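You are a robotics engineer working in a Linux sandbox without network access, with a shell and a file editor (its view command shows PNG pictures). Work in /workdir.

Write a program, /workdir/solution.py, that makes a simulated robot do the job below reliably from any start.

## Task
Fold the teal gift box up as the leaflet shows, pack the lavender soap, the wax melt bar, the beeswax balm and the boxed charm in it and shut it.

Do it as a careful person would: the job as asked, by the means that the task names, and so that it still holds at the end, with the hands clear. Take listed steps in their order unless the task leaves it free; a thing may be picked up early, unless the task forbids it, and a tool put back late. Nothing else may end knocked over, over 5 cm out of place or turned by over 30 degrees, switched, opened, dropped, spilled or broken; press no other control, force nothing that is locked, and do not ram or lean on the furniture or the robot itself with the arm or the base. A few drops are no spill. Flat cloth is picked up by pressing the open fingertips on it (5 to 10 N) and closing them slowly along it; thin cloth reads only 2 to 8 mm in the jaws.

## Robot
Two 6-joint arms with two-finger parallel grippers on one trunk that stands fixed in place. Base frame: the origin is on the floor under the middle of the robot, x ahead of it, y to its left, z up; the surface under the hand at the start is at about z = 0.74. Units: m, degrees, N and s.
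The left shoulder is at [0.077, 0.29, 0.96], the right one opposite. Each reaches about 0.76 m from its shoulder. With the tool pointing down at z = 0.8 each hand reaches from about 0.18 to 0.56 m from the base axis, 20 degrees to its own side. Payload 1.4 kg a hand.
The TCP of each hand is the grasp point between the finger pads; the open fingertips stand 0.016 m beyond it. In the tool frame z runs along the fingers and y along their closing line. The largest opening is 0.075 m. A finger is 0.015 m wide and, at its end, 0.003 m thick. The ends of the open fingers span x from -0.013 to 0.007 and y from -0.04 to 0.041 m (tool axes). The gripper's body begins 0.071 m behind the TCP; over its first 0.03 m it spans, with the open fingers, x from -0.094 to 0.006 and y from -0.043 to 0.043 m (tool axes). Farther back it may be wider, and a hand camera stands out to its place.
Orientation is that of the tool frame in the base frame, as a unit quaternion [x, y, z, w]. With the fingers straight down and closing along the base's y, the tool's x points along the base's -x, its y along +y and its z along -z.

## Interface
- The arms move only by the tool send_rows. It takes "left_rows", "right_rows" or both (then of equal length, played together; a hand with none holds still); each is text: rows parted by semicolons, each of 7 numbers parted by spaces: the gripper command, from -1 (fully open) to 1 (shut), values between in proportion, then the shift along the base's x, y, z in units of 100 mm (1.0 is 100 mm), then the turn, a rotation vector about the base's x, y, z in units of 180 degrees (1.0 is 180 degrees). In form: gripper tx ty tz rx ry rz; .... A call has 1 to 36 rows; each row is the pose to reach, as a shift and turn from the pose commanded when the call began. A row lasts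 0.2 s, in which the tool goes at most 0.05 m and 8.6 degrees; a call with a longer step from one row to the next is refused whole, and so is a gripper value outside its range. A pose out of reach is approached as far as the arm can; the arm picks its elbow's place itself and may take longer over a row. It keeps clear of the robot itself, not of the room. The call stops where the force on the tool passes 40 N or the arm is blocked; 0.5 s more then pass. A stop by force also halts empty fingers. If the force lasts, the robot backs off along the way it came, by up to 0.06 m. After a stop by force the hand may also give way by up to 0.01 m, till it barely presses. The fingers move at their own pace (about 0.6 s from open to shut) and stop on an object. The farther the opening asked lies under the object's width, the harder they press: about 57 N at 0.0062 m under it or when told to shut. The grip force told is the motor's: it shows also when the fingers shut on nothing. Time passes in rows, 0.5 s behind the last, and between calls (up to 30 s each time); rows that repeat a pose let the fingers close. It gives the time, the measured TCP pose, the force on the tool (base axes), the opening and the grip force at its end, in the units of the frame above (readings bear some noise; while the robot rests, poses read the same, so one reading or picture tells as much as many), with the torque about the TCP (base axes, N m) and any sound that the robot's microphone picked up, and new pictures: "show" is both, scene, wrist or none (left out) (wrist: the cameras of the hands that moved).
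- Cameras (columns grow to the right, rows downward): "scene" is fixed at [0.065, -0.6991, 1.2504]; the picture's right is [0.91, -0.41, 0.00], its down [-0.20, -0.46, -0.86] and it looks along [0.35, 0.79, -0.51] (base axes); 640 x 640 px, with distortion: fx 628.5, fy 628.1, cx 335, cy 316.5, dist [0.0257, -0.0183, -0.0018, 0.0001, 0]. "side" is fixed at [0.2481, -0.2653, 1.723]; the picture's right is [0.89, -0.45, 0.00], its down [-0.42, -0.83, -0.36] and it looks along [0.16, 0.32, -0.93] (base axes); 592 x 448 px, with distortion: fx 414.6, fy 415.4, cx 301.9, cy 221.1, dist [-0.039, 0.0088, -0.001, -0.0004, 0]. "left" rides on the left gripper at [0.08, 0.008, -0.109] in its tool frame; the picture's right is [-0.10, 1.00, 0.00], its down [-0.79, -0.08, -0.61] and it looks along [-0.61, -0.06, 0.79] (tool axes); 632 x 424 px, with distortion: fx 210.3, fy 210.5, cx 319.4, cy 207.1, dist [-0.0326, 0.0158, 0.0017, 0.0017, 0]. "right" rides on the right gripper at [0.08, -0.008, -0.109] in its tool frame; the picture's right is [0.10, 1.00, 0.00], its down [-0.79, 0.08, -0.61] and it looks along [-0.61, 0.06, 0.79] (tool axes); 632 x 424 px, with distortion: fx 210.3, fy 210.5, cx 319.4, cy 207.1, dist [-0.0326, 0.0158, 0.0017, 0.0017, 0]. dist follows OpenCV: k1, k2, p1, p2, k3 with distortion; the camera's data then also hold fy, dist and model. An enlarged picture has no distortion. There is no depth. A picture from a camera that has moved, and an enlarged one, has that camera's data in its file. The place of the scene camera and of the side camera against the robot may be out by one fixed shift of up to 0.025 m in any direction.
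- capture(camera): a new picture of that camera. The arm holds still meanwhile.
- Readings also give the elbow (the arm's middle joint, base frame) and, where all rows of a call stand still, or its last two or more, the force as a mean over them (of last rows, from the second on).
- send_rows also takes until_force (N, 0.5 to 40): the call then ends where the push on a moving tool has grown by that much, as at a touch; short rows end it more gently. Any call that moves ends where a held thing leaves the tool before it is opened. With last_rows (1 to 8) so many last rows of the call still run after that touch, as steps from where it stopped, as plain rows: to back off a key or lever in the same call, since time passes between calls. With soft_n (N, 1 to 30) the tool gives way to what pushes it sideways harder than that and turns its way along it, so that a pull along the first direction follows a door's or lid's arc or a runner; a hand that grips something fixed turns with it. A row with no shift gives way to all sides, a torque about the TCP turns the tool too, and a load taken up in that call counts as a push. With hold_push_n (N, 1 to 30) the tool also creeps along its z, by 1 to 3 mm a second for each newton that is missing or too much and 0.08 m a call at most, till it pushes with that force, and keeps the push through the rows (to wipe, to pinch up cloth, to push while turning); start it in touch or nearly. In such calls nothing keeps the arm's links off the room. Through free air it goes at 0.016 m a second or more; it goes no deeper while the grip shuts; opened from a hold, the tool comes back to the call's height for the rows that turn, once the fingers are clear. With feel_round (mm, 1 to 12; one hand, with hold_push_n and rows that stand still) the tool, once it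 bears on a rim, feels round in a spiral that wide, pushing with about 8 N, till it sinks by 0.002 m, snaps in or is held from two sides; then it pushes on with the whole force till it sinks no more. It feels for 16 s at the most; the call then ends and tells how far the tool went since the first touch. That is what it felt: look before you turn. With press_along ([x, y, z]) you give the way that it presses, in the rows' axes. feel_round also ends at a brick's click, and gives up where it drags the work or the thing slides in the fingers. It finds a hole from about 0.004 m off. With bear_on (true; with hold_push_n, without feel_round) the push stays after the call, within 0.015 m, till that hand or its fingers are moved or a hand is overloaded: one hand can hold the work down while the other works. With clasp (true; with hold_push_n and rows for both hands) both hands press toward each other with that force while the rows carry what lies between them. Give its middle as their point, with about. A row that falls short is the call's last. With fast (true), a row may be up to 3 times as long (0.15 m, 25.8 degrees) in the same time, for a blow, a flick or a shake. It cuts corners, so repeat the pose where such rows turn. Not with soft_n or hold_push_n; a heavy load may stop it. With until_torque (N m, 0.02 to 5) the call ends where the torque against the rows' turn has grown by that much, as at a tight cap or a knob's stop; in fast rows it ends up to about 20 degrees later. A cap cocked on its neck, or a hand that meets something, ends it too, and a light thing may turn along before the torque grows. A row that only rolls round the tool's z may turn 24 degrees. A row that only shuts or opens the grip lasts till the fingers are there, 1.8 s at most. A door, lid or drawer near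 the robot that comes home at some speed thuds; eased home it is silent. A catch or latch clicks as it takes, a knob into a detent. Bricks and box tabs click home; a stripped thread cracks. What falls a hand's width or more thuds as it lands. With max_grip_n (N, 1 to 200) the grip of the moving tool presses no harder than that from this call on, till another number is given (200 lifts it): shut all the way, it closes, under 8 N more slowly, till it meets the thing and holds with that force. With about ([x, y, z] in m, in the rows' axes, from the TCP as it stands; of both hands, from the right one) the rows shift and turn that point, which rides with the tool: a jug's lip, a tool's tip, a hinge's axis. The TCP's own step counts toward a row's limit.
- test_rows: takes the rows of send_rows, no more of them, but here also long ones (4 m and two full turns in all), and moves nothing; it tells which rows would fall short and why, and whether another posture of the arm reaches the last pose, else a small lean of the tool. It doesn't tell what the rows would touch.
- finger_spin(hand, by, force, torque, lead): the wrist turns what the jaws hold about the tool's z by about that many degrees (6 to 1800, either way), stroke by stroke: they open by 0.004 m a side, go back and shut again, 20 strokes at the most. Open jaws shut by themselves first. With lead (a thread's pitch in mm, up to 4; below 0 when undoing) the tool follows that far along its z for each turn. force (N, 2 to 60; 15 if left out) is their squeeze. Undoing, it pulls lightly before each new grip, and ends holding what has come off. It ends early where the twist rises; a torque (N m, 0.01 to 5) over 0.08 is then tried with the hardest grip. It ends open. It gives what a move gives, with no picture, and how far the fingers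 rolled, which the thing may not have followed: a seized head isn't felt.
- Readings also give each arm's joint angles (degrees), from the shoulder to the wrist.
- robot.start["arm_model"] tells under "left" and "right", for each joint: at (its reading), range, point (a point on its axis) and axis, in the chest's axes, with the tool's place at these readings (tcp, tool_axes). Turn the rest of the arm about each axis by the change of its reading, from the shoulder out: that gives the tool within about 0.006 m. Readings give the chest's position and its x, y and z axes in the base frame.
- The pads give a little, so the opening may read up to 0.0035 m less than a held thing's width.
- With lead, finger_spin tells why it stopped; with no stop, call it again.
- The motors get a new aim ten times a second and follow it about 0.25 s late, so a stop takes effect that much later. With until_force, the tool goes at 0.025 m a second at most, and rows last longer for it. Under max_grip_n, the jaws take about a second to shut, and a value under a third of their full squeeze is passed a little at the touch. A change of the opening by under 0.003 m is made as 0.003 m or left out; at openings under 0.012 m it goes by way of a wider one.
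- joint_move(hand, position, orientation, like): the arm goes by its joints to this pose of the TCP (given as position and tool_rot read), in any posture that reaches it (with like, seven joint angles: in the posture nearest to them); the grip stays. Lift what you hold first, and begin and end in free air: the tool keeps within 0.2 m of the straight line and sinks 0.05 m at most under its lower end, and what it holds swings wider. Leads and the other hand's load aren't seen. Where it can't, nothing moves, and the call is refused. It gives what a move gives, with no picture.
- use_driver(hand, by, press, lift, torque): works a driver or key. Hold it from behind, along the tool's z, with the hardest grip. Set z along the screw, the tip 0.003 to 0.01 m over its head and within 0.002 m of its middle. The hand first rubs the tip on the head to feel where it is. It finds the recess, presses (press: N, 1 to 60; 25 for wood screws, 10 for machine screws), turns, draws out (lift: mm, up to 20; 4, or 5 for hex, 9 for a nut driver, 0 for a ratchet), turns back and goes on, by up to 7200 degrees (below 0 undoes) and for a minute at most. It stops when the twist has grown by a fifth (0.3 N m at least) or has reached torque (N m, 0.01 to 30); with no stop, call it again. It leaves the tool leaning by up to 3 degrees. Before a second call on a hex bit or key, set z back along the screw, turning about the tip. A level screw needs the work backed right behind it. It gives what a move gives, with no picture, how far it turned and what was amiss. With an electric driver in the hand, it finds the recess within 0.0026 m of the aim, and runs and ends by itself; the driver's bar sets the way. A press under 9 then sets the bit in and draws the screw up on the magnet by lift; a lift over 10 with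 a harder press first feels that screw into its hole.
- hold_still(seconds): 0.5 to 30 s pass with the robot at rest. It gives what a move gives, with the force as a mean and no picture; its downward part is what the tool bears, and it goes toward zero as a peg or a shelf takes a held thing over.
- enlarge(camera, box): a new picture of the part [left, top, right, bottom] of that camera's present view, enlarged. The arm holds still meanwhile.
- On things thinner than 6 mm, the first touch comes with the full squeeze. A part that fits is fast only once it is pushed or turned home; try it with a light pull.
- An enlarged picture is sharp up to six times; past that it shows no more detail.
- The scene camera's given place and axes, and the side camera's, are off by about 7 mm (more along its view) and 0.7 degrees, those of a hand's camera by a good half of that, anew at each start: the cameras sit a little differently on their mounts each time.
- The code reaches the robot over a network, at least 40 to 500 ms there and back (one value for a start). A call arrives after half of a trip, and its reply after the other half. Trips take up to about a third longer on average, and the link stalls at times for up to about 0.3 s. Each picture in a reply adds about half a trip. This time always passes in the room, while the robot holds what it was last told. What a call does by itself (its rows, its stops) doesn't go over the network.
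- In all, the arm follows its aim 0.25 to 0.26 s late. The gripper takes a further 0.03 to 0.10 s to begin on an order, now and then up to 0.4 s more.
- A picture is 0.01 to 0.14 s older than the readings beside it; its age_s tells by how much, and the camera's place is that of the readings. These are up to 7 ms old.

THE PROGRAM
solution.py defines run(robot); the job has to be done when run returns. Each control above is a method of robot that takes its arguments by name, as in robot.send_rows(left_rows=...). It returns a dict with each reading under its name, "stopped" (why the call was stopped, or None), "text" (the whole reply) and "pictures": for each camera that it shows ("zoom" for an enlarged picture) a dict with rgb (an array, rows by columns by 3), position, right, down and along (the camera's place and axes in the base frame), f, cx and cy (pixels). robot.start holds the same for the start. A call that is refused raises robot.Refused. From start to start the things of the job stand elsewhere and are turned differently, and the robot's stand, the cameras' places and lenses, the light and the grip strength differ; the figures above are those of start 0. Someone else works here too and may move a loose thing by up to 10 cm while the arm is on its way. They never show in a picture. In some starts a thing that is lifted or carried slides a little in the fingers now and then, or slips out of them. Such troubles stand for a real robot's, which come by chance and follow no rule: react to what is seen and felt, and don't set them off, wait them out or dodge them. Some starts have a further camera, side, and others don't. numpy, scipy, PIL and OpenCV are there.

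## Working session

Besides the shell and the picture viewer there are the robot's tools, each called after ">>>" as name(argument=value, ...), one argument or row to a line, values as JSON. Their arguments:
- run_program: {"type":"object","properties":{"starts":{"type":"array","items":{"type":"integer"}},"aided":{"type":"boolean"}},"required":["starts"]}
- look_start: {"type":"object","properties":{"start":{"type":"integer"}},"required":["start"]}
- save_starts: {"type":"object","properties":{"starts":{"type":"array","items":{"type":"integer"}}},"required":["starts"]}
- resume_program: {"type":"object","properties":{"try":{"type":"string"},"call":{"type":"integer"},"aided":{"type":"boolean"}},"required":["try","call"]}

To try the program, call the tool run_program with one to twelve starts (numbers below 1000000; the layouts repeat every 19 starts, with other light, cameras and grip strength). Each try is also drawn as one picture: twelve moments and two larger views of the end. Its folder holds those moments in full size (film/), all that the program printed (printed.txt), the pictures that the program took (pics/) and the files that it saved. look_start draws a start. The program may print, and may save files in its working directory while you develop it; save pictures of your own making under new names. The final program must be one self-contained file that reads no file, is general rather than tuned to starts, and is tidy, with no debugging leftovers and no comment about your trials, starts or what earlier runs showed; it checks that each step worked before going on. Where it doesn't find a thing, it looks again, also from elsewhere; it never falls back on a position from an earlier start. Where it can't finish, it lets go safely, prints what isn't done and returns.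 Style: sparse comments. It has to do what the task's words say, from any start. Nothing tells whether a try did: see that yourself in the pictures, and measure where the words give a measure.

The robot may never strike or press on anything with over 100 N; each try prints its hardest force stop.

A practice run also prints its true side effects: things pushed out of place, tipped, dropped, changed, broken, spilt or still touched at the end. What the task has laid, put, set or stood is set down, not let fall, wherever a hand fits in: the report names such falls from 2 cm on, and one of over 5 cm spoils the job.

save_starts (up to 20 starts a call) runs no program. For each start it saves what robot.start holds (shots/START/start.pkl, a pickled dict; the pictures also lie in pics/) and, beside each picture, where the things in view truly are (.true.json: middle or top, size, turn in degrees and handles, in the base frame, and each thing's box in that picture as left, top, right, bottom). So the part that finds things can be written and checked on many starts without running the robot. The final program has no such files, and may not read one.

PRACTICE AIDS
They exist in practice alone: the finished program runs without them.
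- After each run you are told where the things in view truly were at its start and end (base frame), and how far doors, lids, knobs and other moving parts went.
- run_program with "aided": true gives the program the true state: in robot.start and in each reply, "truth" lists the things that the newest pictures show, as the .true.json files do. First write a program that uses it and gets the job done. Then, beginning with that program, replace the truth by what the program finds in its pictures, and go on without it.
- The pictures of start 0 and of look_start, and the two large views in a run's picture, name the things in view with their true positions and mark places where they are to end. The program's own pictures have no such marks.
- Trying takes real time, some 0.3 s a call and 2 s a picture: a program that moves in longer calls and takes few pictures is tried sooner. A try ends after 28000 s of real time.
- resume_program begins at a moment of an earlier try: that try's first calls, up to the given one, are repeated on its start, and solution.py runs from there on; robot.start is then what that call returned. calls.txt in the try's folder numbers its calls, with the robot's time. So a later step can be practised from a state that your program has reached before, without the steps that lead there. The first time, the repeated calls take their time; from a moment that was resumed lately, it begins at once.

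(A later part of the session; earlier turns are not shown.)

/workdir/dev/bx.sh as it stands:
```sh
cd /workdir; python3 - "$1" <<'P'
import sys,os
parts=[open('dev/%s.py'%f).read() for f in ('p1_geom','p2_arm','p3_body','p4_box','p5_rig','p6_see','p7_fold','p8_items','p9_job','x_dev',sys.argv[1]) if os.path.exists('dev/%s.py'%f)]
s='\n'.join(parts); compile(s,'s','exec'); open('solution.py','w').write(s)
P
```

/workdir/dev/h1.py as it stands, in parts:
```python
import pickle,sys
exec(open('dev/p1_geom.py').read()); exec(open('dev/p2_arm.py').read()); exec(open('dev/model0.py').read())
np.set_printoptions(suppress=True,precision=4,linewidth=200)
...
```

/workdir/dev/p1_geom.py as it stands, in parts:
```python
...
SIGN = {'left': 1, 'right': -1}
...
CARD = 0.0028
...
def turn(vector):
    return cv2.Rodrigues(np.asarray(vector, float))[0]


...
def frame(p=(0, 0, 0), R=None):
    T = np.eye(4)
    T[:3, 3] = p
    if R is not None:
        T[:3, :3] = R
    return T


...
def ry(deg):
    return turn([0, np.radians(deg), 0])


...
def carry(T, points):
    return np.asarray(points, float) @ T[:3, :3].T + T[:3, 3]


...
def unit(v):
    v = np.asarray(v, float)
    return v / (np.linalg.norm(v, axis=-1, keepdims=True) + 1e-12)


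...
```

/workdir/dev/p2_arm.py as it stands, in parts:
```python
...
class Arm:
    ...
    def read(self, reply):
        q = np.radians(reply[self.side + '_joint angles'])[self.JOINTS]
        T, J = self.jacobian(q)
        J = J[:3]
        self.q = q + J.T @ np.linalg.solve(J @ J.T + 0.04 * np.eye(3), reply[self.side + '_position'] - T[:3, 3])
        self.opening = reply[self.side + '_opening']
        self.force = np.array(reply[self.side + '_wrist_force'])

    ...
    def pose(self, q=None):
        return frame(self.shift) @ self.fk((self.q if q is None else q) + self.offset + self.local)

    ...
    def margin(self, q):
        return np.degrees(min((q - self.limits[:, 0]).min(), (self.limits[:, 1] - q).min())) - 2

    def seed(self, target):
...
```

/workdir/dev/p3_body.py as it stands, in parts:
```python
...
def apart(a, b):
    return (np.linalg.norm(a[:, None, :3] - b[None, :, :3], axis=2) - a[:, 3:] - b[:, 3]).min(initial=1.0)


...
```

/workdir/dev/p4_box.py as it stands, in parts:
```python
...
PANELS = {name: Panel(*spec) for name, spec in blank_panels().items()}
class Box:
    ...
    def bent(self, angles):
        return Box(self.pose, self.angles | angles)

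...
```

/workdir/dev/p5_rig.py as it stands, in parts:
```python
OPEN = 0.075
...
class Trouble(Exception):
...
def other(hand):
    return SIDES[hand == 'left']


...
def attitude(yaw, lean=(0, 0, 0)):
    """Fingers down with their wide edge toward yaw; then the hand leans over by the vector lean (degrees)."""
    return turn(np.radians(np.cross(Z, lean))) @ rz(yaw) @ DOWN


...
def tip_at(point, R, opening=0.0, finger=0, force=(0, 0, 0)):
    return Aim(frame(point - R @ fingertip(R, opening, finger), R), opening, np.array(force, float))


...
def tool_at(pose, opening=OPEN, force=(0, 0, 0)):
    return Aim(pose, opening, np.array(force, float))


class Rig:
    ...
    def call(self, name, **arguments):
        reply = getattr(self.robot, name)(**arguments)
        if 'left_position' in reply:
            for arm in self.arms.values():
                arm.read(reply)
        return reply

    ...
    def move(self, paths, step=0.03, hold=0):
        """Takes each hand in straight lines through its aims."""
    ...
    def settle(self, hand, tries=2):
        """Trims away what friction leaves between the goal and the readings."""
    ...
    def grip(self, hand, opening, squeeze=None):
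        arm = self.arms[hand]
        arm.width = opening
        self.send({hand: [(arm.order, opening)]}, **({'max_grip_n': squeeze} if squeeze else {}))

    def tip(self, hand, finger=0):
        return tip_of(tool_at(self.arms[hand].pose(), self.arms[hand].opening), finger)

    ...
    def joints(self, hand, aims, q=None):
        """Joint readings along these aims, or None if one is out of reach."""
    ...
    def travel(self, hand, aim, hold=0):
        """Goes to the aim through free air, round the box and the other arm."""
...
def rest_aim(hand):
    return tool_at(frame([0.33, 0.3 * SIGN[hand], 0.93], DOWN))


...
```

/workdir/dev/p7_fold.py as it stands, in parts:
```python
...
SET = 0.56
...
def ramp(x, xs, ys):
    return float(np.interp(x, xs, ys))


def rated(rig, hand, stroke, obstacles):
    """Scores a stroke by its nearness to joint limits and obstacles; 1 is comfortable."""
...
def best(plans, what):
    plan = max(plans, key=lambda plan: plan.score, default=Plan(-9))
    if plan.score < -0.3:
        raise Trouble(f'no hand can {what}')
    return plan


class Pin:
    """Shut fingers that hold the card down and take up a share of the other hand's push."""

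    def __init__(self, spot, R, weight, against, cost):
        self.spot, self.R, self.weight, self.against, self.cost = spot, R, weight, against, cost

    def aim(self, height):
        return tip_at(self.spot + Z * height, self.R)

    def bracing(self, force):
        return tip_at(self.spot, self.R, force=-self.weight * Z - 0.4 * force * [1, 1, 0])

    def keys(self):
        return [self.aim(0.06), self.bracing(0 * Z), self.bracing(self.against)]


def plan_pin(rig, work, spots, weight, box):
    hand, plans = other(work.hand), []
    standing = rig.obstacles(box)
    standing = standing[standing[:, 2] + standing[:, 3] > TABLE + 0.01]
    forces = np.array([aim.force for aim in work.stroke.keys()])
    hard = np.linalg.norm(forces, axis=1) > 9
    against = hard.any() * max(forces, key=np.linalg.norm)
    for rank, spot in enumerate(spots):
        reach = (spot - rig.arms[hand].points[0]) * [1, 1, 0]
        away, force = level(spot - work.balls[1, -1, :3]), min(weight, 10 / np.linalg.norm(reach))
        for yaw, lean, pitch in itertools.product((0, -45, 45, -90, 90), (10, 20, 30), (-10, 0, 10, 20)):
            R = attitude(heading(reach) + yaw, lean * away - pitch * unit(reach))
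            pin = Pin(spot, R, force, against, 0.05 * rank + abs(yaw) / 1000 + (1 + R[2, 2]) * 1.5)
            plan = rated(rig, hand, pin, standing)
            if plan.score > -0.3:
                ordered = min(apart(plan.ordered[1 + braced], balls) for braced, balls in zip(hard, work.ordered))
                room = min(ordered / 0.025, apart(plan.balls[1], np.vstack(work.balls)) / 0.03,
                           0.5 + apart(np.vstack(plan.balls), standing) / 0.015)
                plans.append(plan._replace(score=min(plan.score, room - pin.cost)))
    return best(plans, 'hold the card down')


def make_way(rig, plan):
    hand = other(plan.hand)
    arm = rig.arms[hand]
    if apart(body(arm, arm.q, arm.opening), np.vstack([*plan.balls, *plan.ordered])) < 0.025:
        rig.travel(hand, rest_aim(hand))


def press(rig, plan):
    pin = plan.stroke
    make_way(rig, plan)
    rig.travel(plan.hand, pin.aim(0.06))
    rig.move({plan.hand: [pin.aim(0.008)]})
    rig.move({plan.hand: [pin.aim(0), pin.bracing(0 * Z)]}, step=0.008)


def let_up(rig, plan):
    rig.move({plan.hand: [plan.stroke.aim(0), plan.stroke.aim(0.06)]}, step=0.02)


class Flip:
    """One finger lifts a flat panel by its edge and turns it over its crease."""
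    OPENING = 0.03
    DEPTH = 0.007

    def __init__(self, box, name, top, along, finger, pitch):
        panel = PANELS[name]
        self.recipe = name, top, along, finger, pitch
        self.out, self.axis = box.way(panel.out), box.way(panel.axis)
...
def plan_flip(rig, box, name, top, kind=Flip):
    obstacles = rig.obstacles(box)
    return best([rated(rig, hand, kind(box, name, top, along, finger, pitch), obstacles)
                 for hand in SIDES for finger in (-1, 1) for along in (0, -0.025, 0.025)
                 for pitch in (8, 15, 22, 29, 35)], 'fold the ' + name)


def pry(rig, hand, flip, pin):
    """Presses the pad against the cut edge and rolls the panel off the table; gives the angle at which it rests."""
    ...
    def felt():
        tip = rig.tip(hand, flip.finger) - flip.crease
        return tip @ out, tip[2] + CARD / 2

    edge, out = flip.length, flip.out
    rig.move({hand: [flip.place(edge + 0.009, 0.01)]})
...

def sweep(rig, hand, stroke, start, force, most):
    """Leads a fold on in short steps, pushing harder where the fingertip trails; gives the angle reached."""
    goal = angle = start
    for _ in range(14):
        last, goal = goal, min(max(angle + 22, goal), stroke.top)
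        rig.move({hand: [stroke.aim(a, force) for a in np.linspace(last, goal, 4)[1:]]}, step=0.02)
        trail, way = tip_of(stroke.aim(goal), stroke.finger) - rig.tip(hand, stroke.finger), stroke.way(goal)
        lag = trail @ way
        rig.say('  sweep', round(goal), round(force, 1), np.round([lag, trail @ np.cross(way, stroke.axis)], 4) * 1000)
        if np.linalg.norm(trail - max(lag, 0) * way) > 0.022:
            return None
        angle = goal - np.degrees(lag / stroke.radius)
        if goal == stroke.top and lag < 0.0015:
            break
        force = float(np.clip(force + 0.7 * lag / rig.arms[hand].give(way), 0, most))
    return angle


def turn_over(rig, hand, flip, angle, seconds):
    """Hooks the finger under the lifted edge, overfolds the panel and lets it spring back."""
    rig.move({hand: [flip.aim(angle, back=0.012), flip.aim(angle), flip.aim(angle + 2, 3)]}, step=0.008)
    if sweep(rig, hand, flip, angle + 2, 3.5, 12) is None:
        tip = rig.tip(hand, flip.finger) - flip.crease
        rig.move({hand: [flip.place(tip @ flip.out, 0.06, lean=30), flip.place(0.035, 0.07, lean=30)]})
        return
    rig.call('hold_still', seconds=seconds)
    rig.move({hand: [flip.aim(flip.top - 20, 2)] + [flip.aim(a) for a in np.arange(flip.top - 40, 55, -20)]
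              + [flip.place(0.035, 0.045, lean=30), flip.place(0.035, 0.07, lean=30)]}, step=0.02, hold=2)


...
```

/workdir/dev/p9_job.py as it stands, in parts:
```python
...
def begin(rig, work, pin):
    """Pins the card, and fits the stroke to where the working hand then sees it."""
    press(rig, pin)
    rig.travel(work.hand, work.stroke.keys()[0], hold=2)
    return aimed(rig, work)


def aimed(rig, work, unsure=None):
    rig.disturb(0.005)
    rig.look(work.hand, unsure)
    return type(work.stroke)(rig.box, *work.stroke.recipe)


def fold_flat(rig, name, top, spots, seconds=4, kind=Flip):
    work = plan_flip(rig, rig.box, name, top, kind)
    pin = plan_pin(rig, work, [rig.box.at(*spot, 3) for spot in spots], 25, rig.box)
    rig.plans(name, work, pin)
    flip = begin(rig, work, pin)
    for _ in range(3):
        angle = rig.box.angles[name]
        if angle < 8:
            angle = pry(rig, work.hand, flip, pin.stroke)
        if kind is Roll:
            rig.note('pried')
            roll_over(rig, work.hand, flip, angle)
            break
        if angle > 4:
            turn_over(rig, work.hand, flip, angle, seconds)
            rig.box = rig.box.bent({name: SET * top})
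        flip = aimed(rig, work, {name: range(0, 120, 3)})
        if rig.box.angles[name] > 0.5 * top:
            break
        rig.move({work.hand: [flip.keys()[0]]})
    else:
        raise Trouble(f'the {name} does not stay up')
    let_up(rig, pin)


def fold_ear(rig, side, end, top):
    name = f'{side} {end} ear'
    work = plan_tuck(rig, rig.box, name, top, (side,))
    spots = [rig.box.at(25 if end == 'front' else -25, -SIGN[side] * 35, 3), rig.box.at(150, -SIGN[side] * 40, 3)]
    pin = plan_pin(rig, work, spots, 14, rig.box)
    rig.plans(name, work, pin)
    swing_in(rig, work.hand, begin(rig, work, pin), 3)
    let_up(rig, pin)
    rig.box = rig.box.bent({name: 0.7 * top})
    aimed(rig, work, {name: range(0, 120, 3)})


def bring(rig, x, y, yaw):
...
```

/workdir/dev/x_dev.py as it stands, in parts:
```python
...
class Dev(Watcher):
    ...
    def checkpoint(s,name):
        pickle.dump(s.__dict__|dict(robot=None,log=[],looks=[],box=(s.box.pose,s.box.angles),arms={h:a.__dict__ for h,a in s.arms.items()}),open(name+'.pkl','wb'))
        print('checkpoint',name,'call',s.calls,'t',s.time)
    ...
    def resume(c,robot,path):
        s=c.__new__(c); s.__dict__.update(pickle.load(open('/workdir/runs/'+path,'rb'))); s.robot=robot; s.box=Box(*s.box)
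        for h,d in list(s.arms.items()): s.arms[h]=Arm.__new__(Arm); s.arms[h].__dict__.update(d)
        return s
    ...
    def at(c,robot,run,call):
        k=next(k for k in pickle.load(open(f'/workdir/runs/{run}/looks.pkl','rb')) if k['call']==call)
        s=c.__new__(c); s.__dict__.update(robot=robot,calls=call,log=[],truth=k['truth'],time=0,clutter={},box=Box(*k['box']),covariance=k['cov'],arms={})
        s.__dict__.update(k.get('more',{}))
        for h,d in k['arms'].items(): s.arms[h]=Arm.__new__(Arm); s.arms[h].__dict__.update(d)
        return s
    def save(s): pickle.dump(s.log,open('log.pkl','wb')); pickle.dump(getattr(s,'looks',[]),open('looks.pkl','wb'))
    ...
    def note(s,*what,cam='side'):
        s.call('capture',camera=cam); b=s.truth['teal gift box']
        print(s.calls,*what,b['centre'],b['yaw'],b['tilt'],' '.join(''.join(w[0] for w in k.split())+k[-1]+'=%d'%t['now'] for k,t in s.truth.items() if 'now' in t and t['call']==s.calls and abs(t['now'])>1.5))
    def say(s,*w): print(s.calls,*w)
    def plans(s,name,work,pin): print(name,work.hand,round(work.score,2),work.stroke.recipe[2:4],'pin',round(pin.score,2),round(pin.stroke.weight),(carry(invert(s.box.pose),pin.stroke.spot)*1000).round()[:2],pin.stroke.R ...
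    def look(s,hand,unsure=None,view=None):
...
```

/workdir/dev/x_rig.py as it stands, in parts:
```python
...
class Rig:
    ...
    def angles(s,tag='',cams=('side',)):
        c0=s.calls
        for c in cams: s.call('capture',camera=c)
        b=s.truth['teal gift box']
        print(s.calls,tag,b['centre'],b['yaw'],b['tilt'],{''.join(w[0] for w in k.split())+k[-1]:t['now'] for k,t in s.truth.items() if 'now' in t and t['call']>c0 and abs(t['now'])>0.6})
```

```bash
cd /workdir; head -c 1500 dev/old_twist.py; for i in 1 2 3 4 5 6 7 8; do echo "== e$i"; head -c 900 dev/e$i.py; done; grep -n "squeez\|pinch" dev/e*.py dev/t*.py dev/x_fold.py | cut -c1-160 | head -20
```

```text
class Twist:
    """An ear, taken from above, turns with the wrist."""
    OPENING = 0.03

    def __init__(self, box, name, end, finger, lean):
        panel = PANELS[name]
        self.box, self.name, self.end, self.finger, self.lean = box, name, end, finger, lean
        self.place = panel.crease + 0.033 * panel.out + 0.026 * PANELS[panel.parent].out
        self.cost = np.linalg.norm(lean) / 150

    def aim(self, angle, opening=0.0, up=0.0, upright=0.0):
        wall = PANELS[self.name].parent
        angles = {self.name: angle, wall: ramp(upright, [0, 1], [self.box.angles[wall], 87])}
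        return tool_at(frame(up * Z) @ astride(self.box.bent(angles).frames(), self.name, self.place, self.finger,
                                               self.lean), opening)

    def keys(self):
        start = self.box.angles[self.name]
        return [self.aim(start, self.OPENING, 0.045), self.aim(start, self.OPENING),
                self.aim((start + self.end) / 2, upright=1), self.aim(self.end, upright=1),
                self.aim(SET * self.end, self.OPENING, 0.045)]


def plan_twist(rig, box, name, top):
    obstacles, spot = rig.obstacles(box), carry(box.pose, PANELS[name].crease)
    plans = []
    for end in [top, *np.arange(top - 25, box.angles[name] / SET + 25, -10)]:
        for hand, finger, lean in itertools.product(SIDES, (-1, 1), (0, -10, 12, 24)):
            twist = Twist(box, name, end, finger, lean * toward_shoulder(rig, hand, spot))
            twist.cost += == e1
def run(robot):
    g=Rig(robot)
    g.go('away',left=[([0.30,0.36,0.97],DOWN,-1)],right=[([0.30,-0.36,0.97],DOWN,-1)])
    for c in [(0.30,0.0),(0.42,0.0),(0.58,-0.05)]:
        g.zoom('side',[*c,0.743],0.4,'blank')
    for h,sg in (('right',-1),('left',1)):
        for p,R in [([0.36,0.05,0.90],DOWN),([0.36,0.05,0.82],DOWN),([0.45,0.05,0.82],DOWN),([0.36,0.12,0.80],rx(-35*sg)@DOWN),([0.36,0.12,0.80],rx(-50*sg)@DOWN),([0.36,0.08,0.82],rz(-60*sg)@DOWN),([0.36,0.08,0.82],rz(60*sg)@DOWN),([0.40,0.05,0.80],ry(-30)@DOWN),([0.32,0.05,0.82],ry(20)@DOWN),([0.36,0.05,0.82],DOWN)]:
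            p=np.array(p)*[1,sg,1]
            g.go('cal',show='wrist',**{h:[(p,R,-1)]}); g.say(h)
        g.go('cal',show='wrist',hold=4,**{h:[(p,R,1)]}); g.say(h)
        g.zoom('scene',p+[0.03,0,0.05],0.22,'grip')
        g.go('cal',show='wrist',hold=4,**{h:[(p,rz(90)@R,0)]}); g.say(h)
        g.zoom('scene',p+[0.0,== e2
def run(robot):
    g=Rig(robot); rng=np.random.default_rng(1)
    box=[t for t in robot.start['truth'] if t['name']=='teal gift box'][0]['centre']
    g.go('away',left=[([0.30,0.36,0.97],DOWN,-1)],right=[([0.30,-0.36,0.97],DOWN,-1)])
    for h,sg in (('right',-1),('left',1)):
        K=Kin(robot.start,h); n=0
        while n<26:
            R=rx(-sg*rng.uniform(-15,55))@ry(rng.uniform(-30,25))@rz(rng.uniform(-70,70))@DOWN
            p=np.array([box[0]+rng.uniform(-0.06,0.08),box[1]+sg*rng.uniform(-0.02,0.12),rng.uniform(0.83,0.88)])
            q,e=K.ik(p,R)
            if e>1e-4 or (q<K.lim[:,0]+.1).any() or (q>K.lim[:,1]-.1).any(): continue
            n+=1
            g.go('cal',show='wrist',**{h:[(p,R,-1)]})
        p=np.array([box[0],box[1]+0.05*sg,0.85]); g.go('c',**{h:[(p,DOWN,-1)]})
        q0,_=K.ik(p,DOWN)
        for k in range(50):
            q=q0+rng.normal(size=6)*np.rad== e3

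def run(robot):
    g=Rig.resume(robot,'/workdir/runs/009_start6/down.pkl'); B=g.B; arm=g.arms['right']
    def ang():
        g.call('capture',camera='right'); return [g.truth[k]['now'] if g.truth[k]['call']==g.calls else None for k in('right side','right front ear')],g.truth['teal gift box']['centre'],g.truth['teal gift box']['tilt']
    def rep(tag): print(g.calls,tag,tip_now(g,'right',-1),(B[:3,:3].T@arm.force).round(1),ang())
    try:
        RR=rx(12)@DOWN; f=14
        g.move(left=[at(g,[0,55,3],rx(-25)@DOWN,F=(0,-3,-24))])
        P=lambda y,z,F=(0,0,0),R=RR:at(g,[0,y,z],R,0.075,-1,F)
        g.move(right=[P(-146,15)]); g.settle('right')
        g.move(right=[P(-141,0),P(-141,0,(0,0,-2)),P(-137,0,(0,3,-2)),P(-137,0,(0,f,-2))],step=0.004); rep('pushed')
        for a,f in ((10,14),(17,14),(24,13),(30,12),(37,10),(45,8),(55,6)):
            c,s=np.cos(np.radians(a)),np.sin(np.radi== e4

def run(robot):
    g=Rig.resume(robot,'/workdir/runs/013_start6/s90.pkl'); B=g.B; arm=g.arms['right']
    def ang():
        g.call('capture',camera='right'); return [g.truth[k]['now'] if g.truth[k]['call']==g.calls else None for k in('right side','right front ear')],g.truth['teal gift box']['centre'],g.truth['teal gift box']['tilt']
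    def rep(tag): print(g.calls,tag,tip_now(g,'right',-1),(B[:3,:3].T@arm.force).round(1),ang())
    try:
        RR=rx(35)@DOWN
        P=lambda y,z,F=(0,0,0),R=RR:at(g,[0,y,z],R,0.075,-1,F)
        A=lambda a,r=36,F=(0,0,0):P(-91.5-r*np.cos(np.radians(a)),r*np.sin(np.radians(a)),F)
        g.move(right=[P(-146,15)]); g.settle('right')
        g.move(right=[P(-143,2),P(-143,0,(0,0,-1)),P(-134,0,(0,5,0))],step=0.004); rep('pushed')
        g.move(right=[P(-133,8,(0,5,1))],step=0.003); rep('up8')
        g.move(right=[P(-130,16,(0,4,2))],step=0.003); rep('u== e5

def side(g,h,v=False):
    s=SIGN[h]; o='left' if h=='right' else 'right'; name=h+' side'
    g.move(**{h:[at(g,[0,s*150,40],rx(-s*12)@DOWN,0.075,s)],o:[at(g,[0,-s*15,30],rx(s*25)@DOWN)]})
    g.move(**{h:[at(g,[0,s*146,10],rx(-s*12)@DOWN,0.075,s)],o:[at(g,[0,-s*15,8],rx(s*25)@DOWN)]}); g.settle(h,o)
    g.move(**{o:[at(g,[0,-s*15,3],rx(s*25)@DOWN),at(g,[0,-s*15,3],rx(s*25)@DOWN,F=(0,s*3,-22))]})
    P=lambda y,z,F=(0,0,0),t=12,op=0.075:at(g,[0,s*y,z],rx(-s*t)@DOWN,op,s,F)
    g.move(step=0.004,**{h:[P(141,0),P(141,0,(0,0,-2)),P(137,0,(0,-s*3,-2)),P(137,0,(0,-s*11,-2))]})
    p0=tip_now(g,h,s); print(g.calls,'edge',p0)
    sweep(g,h,[0,s*(abs(p0[1])-46),p0[2]],[s,0,0],p0,[0,5,10,15,20,25,29],lambda a:rx(-s*(12+a*0.5))@DOWN,0.075,s,f=1.5,fmax=7,radial=11)
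    print(angs(g,h,name))
    p=tip_now(g,h,s)
    g.move(step=0.006,**{h:[P(abs(p[1])+3,p[2]-3,t=26),P(146,8,t=35)]}); print('free',a== e6

def run(robot):
    import time
    g=Rig.resume(robot,'/workdir/runs/015_start6/s1.pkl'); h='right'; s=-1; name='right side'
    P=lambda y,z,F=(0,0,0),t=12,op=0.075:at(g,[0,s*y,z],rx(-s*t)@DOWN,op,s,F)
    try:
        g.move(step=0.01,**{h:[P(145,30,t=35),P(160,70,t=35)]})
        g.move(step=0.02,**{h:[P(160,70,t=35,op=0),P(145,20,t=35,op=0)]})
        for top,wait in ((110,0),(110,0),(110,10),(110,30),(110,60),(110,120)):
            a0=40; p0=np.array([0,s*(91.5+36*np.cos(np.radians(a0))),36*np.sin(np.radians(a0))])
            g.move(step=0.01,**{h:[P(abs(p0[1]),p0[2],t=35,op=0)]})
            sweep(g,h,[0,s*91.5,0],[s,0,0],p0,[0,30,top-a0-15,top-a0],lambda a:rx(-s*(35-a*0.15))@DOWN,0,s,f=4,fmax=9,radial=1,verbose=False)
            t=time.time()
            for k in range(0,wait,30): g.call('hold_still',seconds=min(30,wait))
            print(top,wait,round(time.time()-t,1),tip_== e7

def run(robot):
    g=Rig.resume(robot,'/workdir/runs/007_start6/cal.pkl')
    try:
        side(g,'right'); unpin(g,'left'); side(g,'left'); g.checkpoint('sides')
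        ear(g,'left',-1); ear(g,'left',1); unpin(g,'right')
        g.move(hold=0,left=[pin_pose(g,'left',[0,15],65),pin_pose(g,'left',[0,15],10)],right=[at(g,[0,-120,70],rx(15)@DOWN)]*2); pin(g,'left',[0,15])
        ear(g,'right',1); ear(g,'right',-1); g.checkpoint('ears')
    finally: g.save()
== e8

def run(robot):
    g=Rig.resume(robot,'/workdir/runs/020_start6/pinned.pkl')
    try:
        for h,t,N in (('right',12,16),('left',22,13)):
            s=SIGN[h]; o=other(h); name=h+' side'; op=0.05
            P=lambda y,z,F=(0,0,0):at(g,[0,s*y,z],rx(-s*t)@DOWN,op,s,F)
            if h=='left':
                unpin(g,'left'); g.move(hold=0,**{h:[P(148,60),P(146,10)],o:[pin_pose(g,o,[0,-s*15],60),pin_pose(g,o,[0,-s*15],10)]}); pin(g,o,[0,-s*15],28)
            g.move(step=0.01,hold=0,**{h:[P(146,10)]})
            g.move(step=0.005,hold=0,**{h:[P(142,0),P(142,0,(0,0,-2)),P(137,0,(0,-s*3,-2)),P(137,0,(0,-s*N,-2))]})
            p0=tip_now(g,h,s); print('==',t,op,N,'edge',p0,(g.B[:3,:3].T@g.arms[h].force).round(1))
            for a,f in ((9,3),(14,4),(18,4.5),(22,5),(26,5),(30,5),(35,5),(40,5)):
                g.move(step=0.02,hold=0,**{h:arc(g,[0,s*(abs(p0[1])-46),p0[2]],[s,0,0],p0,
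```

```bash
cd /workdir; python3 - <<'E'
def sub(f,a,b):
    s=open(f).read(); assert s.count(a)>=1,(f,a); open(f,'w').write(s.replace(a,b,1))
sub('dev/p2_arm.py','''        return np.degrees(min((q - self.limits[:, 0]).min(), (self.limits[:, 1] - q).min())) - 2
''','''        """Degrees left to the joint limits, or to the stretch of the elbow at which the readings lose track."""
        bend = q[2] - np.radians(14.5)
        longer = self.shift[:2] @ [np.cos(q[0]), -SIGN[self.side] * np.sin(q[0])] / 0.5186
        true_bend = 2 * np.arccos(np.clip(np.cos(bend / 2) + longer, -1, 1))
        elbow = min(min(bend, true_bend) - np.radians(12), 4 * (np.radians(15) - abs(bend - true_bend)))
        return np.degrees(min((q - self.limits[:, 0]).min(), (self.limits[:, 1] - q).min(), elbow)) - 2
''')
open('dev/e14.py','w').write('''
def pinch(f,lean,opening,inside,up=0.0,force=0.0):
    return tip_at(f.crease-inside*f.out+(CARD/2+up)*Z,f.attitude(lean),opening,-f.finger,-force*Z)
def try_pinch(g,name,N,S,top,a=0.008):
    w=plan_flip(g,g.box,name,165); h=w.hand; f=w.stroke; print(name,h,f.recipe,w.score); W=f.length+a
    g.travel(other(h),rest_aim(other(h)))
    g.travel(h,pinch(f,3.3,W+0.009,a,0.05),hold=2); f=aimed(g,w); arm=g.arms[h]
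    def rep(tag):
        t=[g.tip(h,k)-f.crease for k in (-f.finger,f.finger)]
        g.note(tag,np.array([[p@f.out,p[2]+CARD/2] for p in t]).ravel().round(4)*1000,arm.opening,arm.force,cam=h)
    g.move({h:[pinch(f,3.3,W+0.009,a,0.008)]}); g.settle(h); rep('above')
    g.move({h:[pinch(f,3.3,W+0.009,a),pinch(f,3.3,W+0.009,a,0,N)]},step=0.005); rep('down')
    g.move({h:[pinch(f,3.3,W+0.002,a,0,N)]}); rep('near')
    g.grip(h,0,S); rep('shut'); W=arm.opening
    for r in range(8,top+1,8):
        g.move({h:[pinch(f,3.3-r,W,a,0,N)._replace(opening=0)]}); rep(r)
    g.move({h:[pinch(f,3.3-top/2,W,a,0,N)._replace(opening=0)]}); rep('back')
    g.grip(h,W+0.012); g.move({h:[pinch(f,3.3-top/2,W+0.012,a+0.006,0.05)]},hold=2); rep('free')
def run(robot):
    g=Dev.resume(robot,'034_start11/ears.pkl')
    try:
        try_pinch(g,'left lid wing',18,12,40)
        g.box=g.box.bent({'left lid wing':g.truth['left lid wing']['now']})
        try_pinch(g,'right lid wing',14,8,40)
    finally: g.save()
''')
E
sh dev/bx.sh e14
```

```text
(no output)
```

>>> resume_program(
  try="034_start11",
  call=155,
  aided=true,
)

```text
start 11: the program crashed; ended at 303 s after 17 calls; force stops 0; side effects: gw box lid is still touched; gw box left dust is still touched; picture: runs/035_start11/film.png
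truly, at the start (base frame, m): teal gift box middle [0.321, -0.014, 0.741], turned -98.0 degrees; lavender soap middle [0.537, 0.291, 0.749], turned 97.0 degrees; teal gift box inside top [0.323, -0.014, 0.743], turned -98.0 degrees; wax melt bar middle [0.45, 0.259, 0.748], turned 10.0 degrees; beeswax balm middle [0.235, -0.243, 0.749], turned 24.0 degrees; boxed charm middle [0.4, -0.397, 0.748], turned -47.0 degrees; teal gift box right side middle [0.305, -0.127, 0.741], turned to 0.0 degrees (shut 90.0, open 0.0); teal gift box left side middle [0.337, 0.099, 0.741], turned to 0.0 degrees (shut 90.0, open 0.0); teal gift box left front ear middle [0.236, 0.113, 0.741], turned to -0.0 degrees (shut 90.0, open 0.0); teal gift box right back ear middle [0.403, -0.141, 0.741], turned to 0.0 degrees (shut 90.0, open 0.0); teal gift box right front ear middle [0.204, -0.113, 0.741], turned to -0.0 degrees (shut 90.0, open 0.0); teal gift box left back ear middle [0.435, 0.085, 0.741], turned to 0.0 degrees (shut 90.0, open 0.0); teal gift box front wall middle [0.223, 0.0, 0.741], turned to -0.0 degrees (shut 90.0, open 0.0); teal gift box wall top middle [0.197, 0.004, 0.741], turned to -0.0 degrees (shut 90.0, open 0.0); teal gift box back wall middle [0.419, -0.028, 0.741], turned to -0.0 degrees (shut 90.0, open 0.0); teal gift box inner wall middle [0.172, 0.007, 0.741], turned to -0.0 degrees (shut 90.0, open 0.0)
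truly, at the end (base frame, m): teal gift box middle [0.374, -0.001, 0.742], turned -90.0 degrees; lavender soap middle [0.537, 0.291, 0.749], turned 97.0 degrees; teal gift box inside top [0.376, -0.001, 0.743], turned -90.0 degrees; wax melt bar middle [0.45, 0.259, 0.748], turned 10.0 degrees; beeswax balm middle [0.331, -0.417, 0.749], turned 24.0 degrees; boxed charm middle [0.453, -0.417, 0.748], turned -46.0 degrees; teal gift box left lid wing middle [0.57, 0.103, 0.746], turned to 17.0 degrees (shut 90.0, open 0.0); teal gift box lid middle [0.567, -0.001, 0.741], turned to 0.0 degrees (shut 90.0, open 0.0); teal gift box left back ear middle [0.448, 0.07, 0.768], turned to 88.0 degrees (shut 90.0, open 0.0); teal gift box lid flap middle [0.657, -0.001, 0.741], turned to 0.0 degrees (shut 90.0, open 0.0); teal gift box back wall middle [0.473, -0.001, 0.741], turned to -0.0 degrees (shut 90.0, open 0.0); teal gift box left side middle [0.374, 0.095, 0.764], turned to 79.2 degrees (shut 90.0, open 0.0); teal gift box right lid wing middle [0.57, -0.105, 0.742], turned to 0.1 degrees (shut 90.0, open 0.0); teal gift box right back ear middle [0.45, -0.072, 0.768], turned to 82.7 degrees (shut 90.0, open 0.0); leaflet middle [0.804, 0.023, 0.873], turned -89.0 degrees; teal gift box right side middle [0.374, -0.097, 0.764], turned to 79.1 degrees (shut 90.0, open 0.0)
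truly, parts that move: teal gift box right side turns from 90 (shut) to 0 (open) degrees: 0 at the start, 0 to 139.1 on the way, 79.1 at the end; teal gift box left side turns from 90 (shut) to 0 (open) degrees: 0 at the start, 0 to 139.2 on the way, 79.2 at the end; teal gift box left front ear turns from 90 (shut) to 0 (open) degrees: -0 at the start, -10 to 132 on the way, 75.8 at the end; teal gift box right back ear turns from 90 (shut) to 0 (open) degrees: 0 at the start, -9.7 to 145.5 on the way, 82.7 at the end; teal gift box right front ear turns from 90 (shut) to 0 (open) degrees: -0 at the start, -9.7 to 133.3 on the way, 76.8 at the end; teal gift box left back ear turns from 90 (shut) to 0 (open) degrees: 0 at the start, -9.9 to 154.7 on the way, 88 at the end; teal gift box front wall turns from 90 (shut) to 0 (open) degrees: -0 at the start, -0 to 0.1 on the way, 0.1 at the end; teal gift box wall top turns from 90 (shut) to 0 (open) degrees: -0 at the start, -0.1 to -0 on the way, -0.1 at the end
left lid wing left ('left lid wing', 165, 0, 1, 22) 0.9533333333333334
158  look l 115/121 [-1  3 -1] 
162 above [-7.8  7.9 47.9  4.6] 0.0548 [ 4.  -1.6 -0.9] [0.373, -0.003, 0.742] -90.0 0 rse=79 lse=79 rber=82 lber=88
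164 down [-6.1  0.7 49.3 -2. ] 0.0545 [-1.4 -1.9 22. ] [0.373, -0.003, 0.742] -90.0 0 rse=79 lse=79 rber=82 lber=88
166 near [-6.3  0.2 43.1 -2. ] 0.0484 [-2.6  1.7 18.4] [0.374, -0.002, 0.742] -90.0 0 rse=79 lse=79 rber=82 lber=88
168 shut [-5.1  0.4 39.7 -1.9] 0.0438 [-0.7  0.6 19.1] [0.374, -0.001, 0.742] -90.0 0 rse=79 lse=79 rber=82 lber=88
170 8 [-5.3  0.5 38.5  3.3] 0.0429 [-4.7  3.5 19.7] [0.374, -0.001, 0.742] -90.0 0 rse=79 lse=79 rber=82 lber=88 llwg=7
172 16 [-7.   0.9 35.8  8.9] 0.0426 [-2.4  3.2 18.7] [0.374, -0.001, 0.742] -90.0 0 rse=79 lse=79 rber=82 lber=88 llwg=17
Traceback (most recent call last):
  File "solution.py", line 1383, in run
    try_pinch(g,'left lid wing',18,12,40)
    ~~~~~~~~~^^^^^^^^^^^^^^^^^^^^^^^^^^^^
  File "solution.py", line 1377, in try_pinch
    g.move({h:[pinch(f,3.3-r,W,a,0,N)._replace(opening=0)]}); rep(r)
    ~~~~~~^^^^^^^^^^^^^^^^^^^^^^^^^^^^^^^^^^^^^^^^^^^^^^^^^^
  File "solution.py", line 421, in move
    raise Trouble('a hand cannot reach there')
<run_path>.Trouble: a hand cannot reach there
```

```bash
cd /workdir; python3 - <<'E'
s=open('dev/p7_fold.py').read()
a=s.index('class Flip:'); b=s.index('def sweep(')
new='''class Fold:
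    """A stroke across a crease that lies on the table; finger is the one on the outside."""
    ALONG = 0, -0.02, 0.02

    def __init__(self, box, name, top, along, finger, pitch):
        panel = PANELS[name]
        self.recipe = name, top, along, finger, pitch
        self.out, self.axis = box.way(panel.out), box.way(panel.axis)
        self.crease = carry(box.pose, panel.crease) + along * self.axis
        self.length = 0.0445 if name == 'inner wall' else panel.length
        self.top, self.finger, self.pitch = top, finger, pitch
        self.cost = abs(along) * 3 + abs(pitch - 8) / 300

    def attitude(self, lean):
        z = -turn(self.axis * np.radians(-lean)) @ Z
        y = self.finger * np.cross(self.axis, z)
        return np.stack([np.cross(y, z), y, z], 1) @ ry(-self.pitch)

    def radial(self, angle):
        return turn(self.axis * np.radians(angle)) @ self.out

    def way(self, angle):
        return self.radial(angle + 90)


def plan_fold(rig, kind, name, top):
    obstacles = rig.obstacles()
    return best([rated(rig, hand, kind(rig.box, name, top, along, finger, pitch), obstacles)
                 for hand in SIDES for finger in (-1, 1) for along in kind.ALONG
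                 for pitch in (-5, 8, 15, 22, 29, 35)], 'fold the ' + name)


class Pry(Fold):
    """The inner finger pins the card, the outer one grips the cut edge, and the hand rolls the panel off the table."""
    SPAN = 0.062

    def aim(self, roll, opening=SPAN, up=0.0, weight=0.0):
        point = self.crease + (self.length - self.SPAN) * self.out + (CARD / 2 + up) * Z
        return tip_at(point, self.attitude(2.7 - roll), opening, -self.finger, -weight * Z)

    def keys(self):
        return [self.aim(0, 0.072, 0.05), self.aim(0, 0.072, weight=18), self.aim(self.top, weight=18),
                self.aim(self.top / 2, 0.072, 0.05)]


def lift_edge(rig, hand, pry):
    rig.move({hand: [pry.aim(0, 0.072, 0.008)]})
    rig.settle(hand)
    rig.move({hand: [pry.aim(0, 0.072), pry.aim(0, 0.072, weight=18), pry.aim(0, 0.065, weight=18)]}, step=0.005)
    rig.grip(hand, 0.0, 12)
    span = rig.arms[hand].opening
    rig.say('  span', span)
    try:
        if span > pry.SPAN - 0.012:
            for roll in (pry.top, pry.top / 2):
                rig.move({hand: [pry.aim(roll, span, weight=18)._replace(opening=0.0)]}, hold=4)
                rig.note('  rolled', rig.arms[hand].opening, cam=hand)
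    finally:
        rig.grip(hand, OPEN)
        rig.rise(hand, 0.05)


class Flip(Fold):
    """The outer finger hooks under a lifted edge and turns the panel over its crease."""
    OPENING = 0.03
    DEPTH = 0.008

    @property
    def radius(self):
        return self.length - self.DEPTH

    def place(self, out, up, force=(0, 0, 0), lean=15):
        point = self.crease + self.out * out + Z * (up - CARD / 2)
        return tip_at(point, self.attitude(lean), self.OPENING, self.finger, force)

    def aim(self, angle, force=0.0, back=0.0):
        lean = ramp(angle, [25, 60], [18, 30])
        point = self.length * self.radial(angle) - self.DEPTH * self.radial(max(angle, 90 - lean))
        push = force * (self.way(angle) - ramp(angle, [10, 30, 60], [1.2, 0.7, 0.15]) * self.radial(angle))
        return self.place(point @ self.out + back, max(point[2] + CARD / 2, 0.001), push, lean)

    def keys(self):
        return [self.place(self.length + 0.01, 0.06), self.aim(10, back=0.012), self.aim(40, 7), self.aim(90, 6),
                self.aim(self.top, 8), self.place(0.035, 0.07, lean=30)]


'''
s=s[:a]+new+s[b:]
s=s.replace("sweep(rig, hand, flip, angle + 2, 3.5, 12)","sweep(rig, hand, flip, angle + 2, 5, 12)")
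s=s.replace('''        tip = rig.tip(hand, flip.finger) - flip.crease
        rig.move({hand: [flip.place(tip @ flip.out, 0.06, lean=30), flip.place(0.035, 0.07, lean=30)]})
        return
''','''        rig.rise(hand, 0.05)
        return
''')
s=s.replace("    hard = np.linalg.norm(forces, axis=1) > 9\n    against = hard.any() * max(forces, key=np.linalg.norm)\n","")
s=s.replace("    forces = np.array([aim.force for aim in work.stroke.keys()])\n","")
s=s.replace("Pin(spot, R, force, against, 0.05","Pin(spot, R, force, 0.05")
s=s.replace("ordered = min(apart(plan.ordered[1 + braced], balls) for braced, balls in zip(hard, work.ordered))","ordered = apart(plan.ordered[1], np.vstack(work.ordered))")
a=s.index('    """Shut fingers that hold'); b=s.index('def plan_pin')
s=s[:a]+'''    """Shut fingers that hold the card down."""

    def __init__(self, spot, R, weight, cost):
        self.spot, self.R, self.weight, self.cost = spot, R, weight, cost

    def aim(self, height, weight=0.0):
        return tip_at(self.spot + Z * height, self.R, force=-weight * Z)

    def keys(self):
        return [self.aim(0.06), self.aim(0, self.weight)]


'''+s[b:]
s=s.replace("pin.bracing(0 * Z)]","pin.aim(0, pin.weight)]")
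open('dev/p7_fold.py','w').write(s)
s=open('dev/p5_rig.py').read()
s=s.replace('''    def tip(self''','''    def rise(self, hand, height):
        """Eases off where the hand is, then lifts it."""
        arm = self.arms[hand]
        here = arm.pose()
        for back in (0, 0.5, 1):
            above = frame(height * (Z + back * unit((arm.points[0] - here[:3, 3]) * [1, 1, 0]))) @ here
            if self.joints(hand, [tool_at(above)], arm.q):
                break
        self.move({hand: [tool_at(pose, arm.width) for pose in (here, above)]}, hold=2)

    def tip(self''')
open('dev/p5_rig.py','w').write(s)
s=open('dev/p9_job.py').read()
a=s.index("def fold_flat"); b=s.index("def fold_ear")
s=s[:a]+'''def pry_up(rig, name):
    for _ in range(3):
        if rig.box.angles[name] > 9:
            return
        work = plan_fold(rig, Pry, name, 22)
        rig.say('pry', name, work.hand, round(work.score, 2), work.stroke.recipe[2:])
        make_way(rig, work)
        rig.travel(work.hand, work.stroke.keys()[0], hold=2)
        lift_edge(rig, work.hand, aimed(rig, work))
        aimed(rig, work, {name: range(0, 50, 2)})
    raise Trouble(f'the {name} does not lift')


def fold_flat(rig, name, top, spots, seconds=4):
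    for _ in range(3):
        pry_up(rig, name)
        work = plan_fold(rig, Flip, name, top)
        pin = plan_pin(rig, work, [rig.box.at(*spot, 3) for spot in spots], 22, rig.box)
        rig.plans(name, work, pin)
        turn_over(rig, work.hand, begin(rig, work, pin), rig.box.angles[name], seconds)
        let_up(rig, pin)
        rig.box = rig.box.bent({name: SET * top})
        aimed(rig, work, {name: range(0, 120, 3)})
        if rig.box.angles[name] > 0.5 * top:
            return
    raise Trouble(f'the {name} does not stay up')


'''+s[b:]
open('dev/p9_job.py','w').write(s)
s=open('dev/x_dev.py').read().replace("work.stroke.recipe[2:4]","work.stroke.recipe[2:]")
open('dev/x_dev.py','w').write(s)
open('dev/e14.py','w').write('''
def run(robot):
    g=Dev.resume(robot,'034_start11/ears.pkl')
    try:
        for sd in SIDES: fold_flat(g,sd+' lid wing',168,[(195,-SIGN[sd]*y) for y in (5,20,35)])
        g.checkpoint('wings')
        bring(g,0.39,0.0,-90); g.checkpoint('B')
    finally: g.save()
''')
E
sh dev/bx.sh e14
```

```text
(no output)
```

>>> resume_program(
  try="034_start11",
  call=155,
  aided=true,
)

```text
start 11: the program crashed; ended at 350 s after 42 calls; force stops 0; side effects: none; picture: runs/036_start11/film.png
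truly, at the start (base frame, m): teal gift box middle [0.321, -0.014, 0.741], turned -98.0 degrees; lavender soap middle [0.537, 0.291, 0.749], turned 97.0 degrees; teal gift box inside top [0.323, -0.014, 0.743], turned -98.0 degrees; wax melt bar middle [0.45, 0.259, 0.748], turned 10.0 degrees; beeswax balm middle [0.235, -0.243, 0.749], turned 24.0 degrees; boxed charm middle [0.4, -0.397, 0.748], turned -47.0 degrees; teal gift box right side middle [0.305, -0.127, 0.741], turned to 0.0 degrees (shut 90.0, open 0.0); teal gift box left side middle [0.337, 0.099, 0.741], turned to 0.0 degrees (shut 90.0, open 0.0); teal gift box left front ear middle [0.236, 0.113, 0.741], turned to -0.0 degrees (shut 90.0, open 0.0); teal gift box right back ear middle [0.403, -0.141, 0.741], turned to 0.0 degrees (shut 90.0, open 0.0); teal gift box right front ear middle [0.204, -0.113, 0.741], turned to -0.0 degrees (shut 90.0, open 0.0); teal gift box left back ear middle [0.435, 0.085, 0.741], turned to 0.0 degrees (shut 90.0, open 0.0); teal gift box front wall middle [0.223, 0.0, 0.741], turned to -0.0 degrees (shut 90.0, open 0.0); teal gift box wall top middle [0.197, 0.004, 0.741], turned to -0.0 degrees (shut 90.0, open 0.0); teal gift box back wall middle [0.419, -0.028, 0.741], turned to -0.0 degrees (shut 90.0, open 0.0); teal gift box inner wall middle [0.172, 0.007, 0.741], turned to -0.0 degrees (shut 90.0, open 0.0)
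truly, at the end (base frame, m): teal gift box middle [0.375, 0.012, 0.742], turned -88.0 degrees; lavender soap middle [0.537, 0.291, 0.749], turned 97.0 degrees; teal gift box inside top [0.377, 0.012, 0.743], turned -88.0 degrees; wax melt bar middle [0.45, 0.259, 0.748], turned 10.0 degrees; beeswax balm middle [0.331, -0.417, 0.749], turned 24.0 degrees; boxed charm middle [0.453, -0.417, 0.748], turned -46.0 degrees; teal gift box right front ear middle [0.298, -0.059, 0.769], turned to 76.6 degrees (shut 90.0, open 0.0); teal gift box left lid wing middle [0.568, 0.122, 0.743], turned to 4.3 degrees (shut 90.0, open 0.0); teal gift box left back ear middle [0.447, 0.085, 0.768], turned to 88.0 degrees (shut 90.0, open 0.0); teal gift box front wall middle [0.276, 0.009, 0.742], turned to 0.1 degrees (shut 90.0, open 0.0); teal gift box wall top middle [0.25, 0.008, 0.742], turned to -0.1 degrees (shut 90.0, open 0.0); teal gift box inner wall middle [0.225, 0.007, 0.742], turned to -0.0 degrees (shut 90.0, open 0.0); teal gift box lid middle [0.569, 0.018, 0.741], turned to 0.0 degrees (shut 90.0, open 0.0); teal gift box right side middle [0.378, -0.084, 0.764], turned to 79.1 degrees (shut 90.0, open 0.0); teal gift box back wall middle [0.475, 0.015, 0.742], turned to -0.0 degrees (shut 90.0, open 0.0); teal gift box left front ear middle [0.293, 0.078, 0.769], turned to 75.8 degrees (shut 90.0, open 0.0)
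truly, parts that move: teal gift box right side turns from 90 (shut) to 0 (open) degrees: 0 at the start, 0 to 79.1 on the way, 79.1 at the end; teal gift box left side turns from 90 (shut) to 0 (open) degrees: 0 at the start, 0 to 79.2 on the way, 79.2 at the end; teal gift box left front ear turns from 90 (shut) to 0 (open) degrees: -0 at the start, -0 to 75.8 on the way, 75.8 at the end; teal gift box right back ear turns from 90 (shut) to 0 (open) degrees: 0 at the start, 0 to 82.7 on the way, 82.7 at the end; teal gift box right front ear turns from 90 (shut) to 0 (open) degrees: -0 at the start, -0 to 76.8 on the way, 76.6 at the end; teal gift box left back ear turns from 90 (shut) to 0 (open) degrees: 0 at the start, 0 to 88 on the way, 88 at the end; teal gift box front wall turns from 90 (shut) to 0 (open) degrees: -0 at the start, -0 to 0.1 on the way, 0.1 at the end; teal gift box wall top turns from 90 (shut) to 0 (open) degrees: -0 at the start, -0.1 to -0 on the way, -0.1 at the end
155 pry left lid wing left 0.56 (0, 1, 29)
157  look l 115/122 [-1  3  0] 
162   span 0.0574
164   rolled 0.0331 [0.374, 0.0, 0.742] -90.0 0 rse=79 rfer=76 lber=88
166   rolled 0.0 [0.374, 0.002, 0.742] -89.0 0 rse=79 rfer=76 lber=88
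169  look l 104/109 [-3  2  0] llwg=1/0~2
169 pry left lid wing left 0.56 (0, 1, 29)
171  look l 111/116 [-2  3  0] 
176   span 0.058
178   rolled 0.0345 [0.375, 0.005, 0.742] -89.0 0 rse=79 rfer=76 lber=88
180   rolled 0.0 [0.375, 0.007, 0.742] -89.0 0 rse=79 rfer=76 lber=88
183  look l 102/107 [-3  2  0] llwg=1/0~2
183 pry left lid wing left 0.63 (-0.02, 1, 22)
185  look l 129/134 [-2  4  0] 
190   span 0.0609
192   rolled 0.0319 [0.375, 0.01, 0.742] -88.0 0 rse=79 rfer=76 lber=88 llwg=4
194   rolled 0.0 [0.375, 0.013, 0.742] -88.0 0 rse=79 rfer=76 lber=88 llwg=4
197  look l 116/122 [-2  3 -1] llwg=5/4~2
Traceback (most recent call last):
  File "solution.py", line 1368, in run
    for sd in SIDES: fold_flat(g,sd+' lid wing',168,[(195,-SIGN[sd]*y) for y in (5,20,35)])
                     ~~~~~~~~~^^^^^^^^^^^^^^^^^^^^^^^^^^^^^^^^^^^^^^^^^^^^^^^^^^^^^^^^^^^^^
  File "solution.py", line 1269, in fold_flat
    pry_up(rig, name)
    ~~~~~~^^^^^^^^^^^
  File "solution.py", line 1264, in pry_up
    raise Trouble(f'the {name} does not lift')
<run_path>.Trouble: the left lid wing does not lift
```

```bash
cd /workdir; cat > dev/e15.py <<'E'
def try_pinch(g,name,N,S,span,rolls,pitch=None):
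    Pry.SPAN=span; w=plan_fold(g,Pry,name,max(rolls)); h=w.hand; f=w.stroke; print(name,h,f.recipe,w.score,N,S,span)
    make_way(g,w); g.travel(h,f.keys()[0],hold=2); f=aimed(g,w); arm=g.arms[h]; W=span
    def rep(tag,zoom=False):
        t=[g.tip(h,k)-f.crease for k in (-f.finger,f.finger)]
        if zoom: g.call('enlarge',camera=h,box=[235,130,405,240])
        g.call('capture',camera=h)
        print(g.calls,tag,np.array([[p@f.out,p[2]+CARD/2] for p in t]).ravel().round(4)*1000,arm.opening,arm.force,g.truth[name]['now'],g.truth['teal gift box']['centre'])
    g.move({h:[f.aim(0,W+0.01,0.008)]}); g.settle(h)
    g.move({h:[f.aim(0,W+0.01),f.aim(0,W+0.01,0,N),f.aim(0,W+0.003,0,N)]},step=0.005); rep('near')
    g.grip(h,0,S); rep('shut',True); W=arm.opening
    for r in rolls:
        g.move({h:[f.aim(r,W,0,N)._replace(opening=0)]}); rep(r,True)
        if arm.opening<W-0.012: break
    g.grip(h,OPEN); g.rise(h,0.05); rep('free')
def run(robot):
    g=Dev.resume(robot,'034_start11/ears.pkl')
    try:
        try_pinch(g,'left lid wing',18,12,0.062,[3,6,9,12,15,18,22])
        try_pinch(g,'right lid wing',18,12,0.046,[6,12,18,24])
    finally: g.save()
E
sh dev/bx.sh e15
```

```text
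(no output)
```

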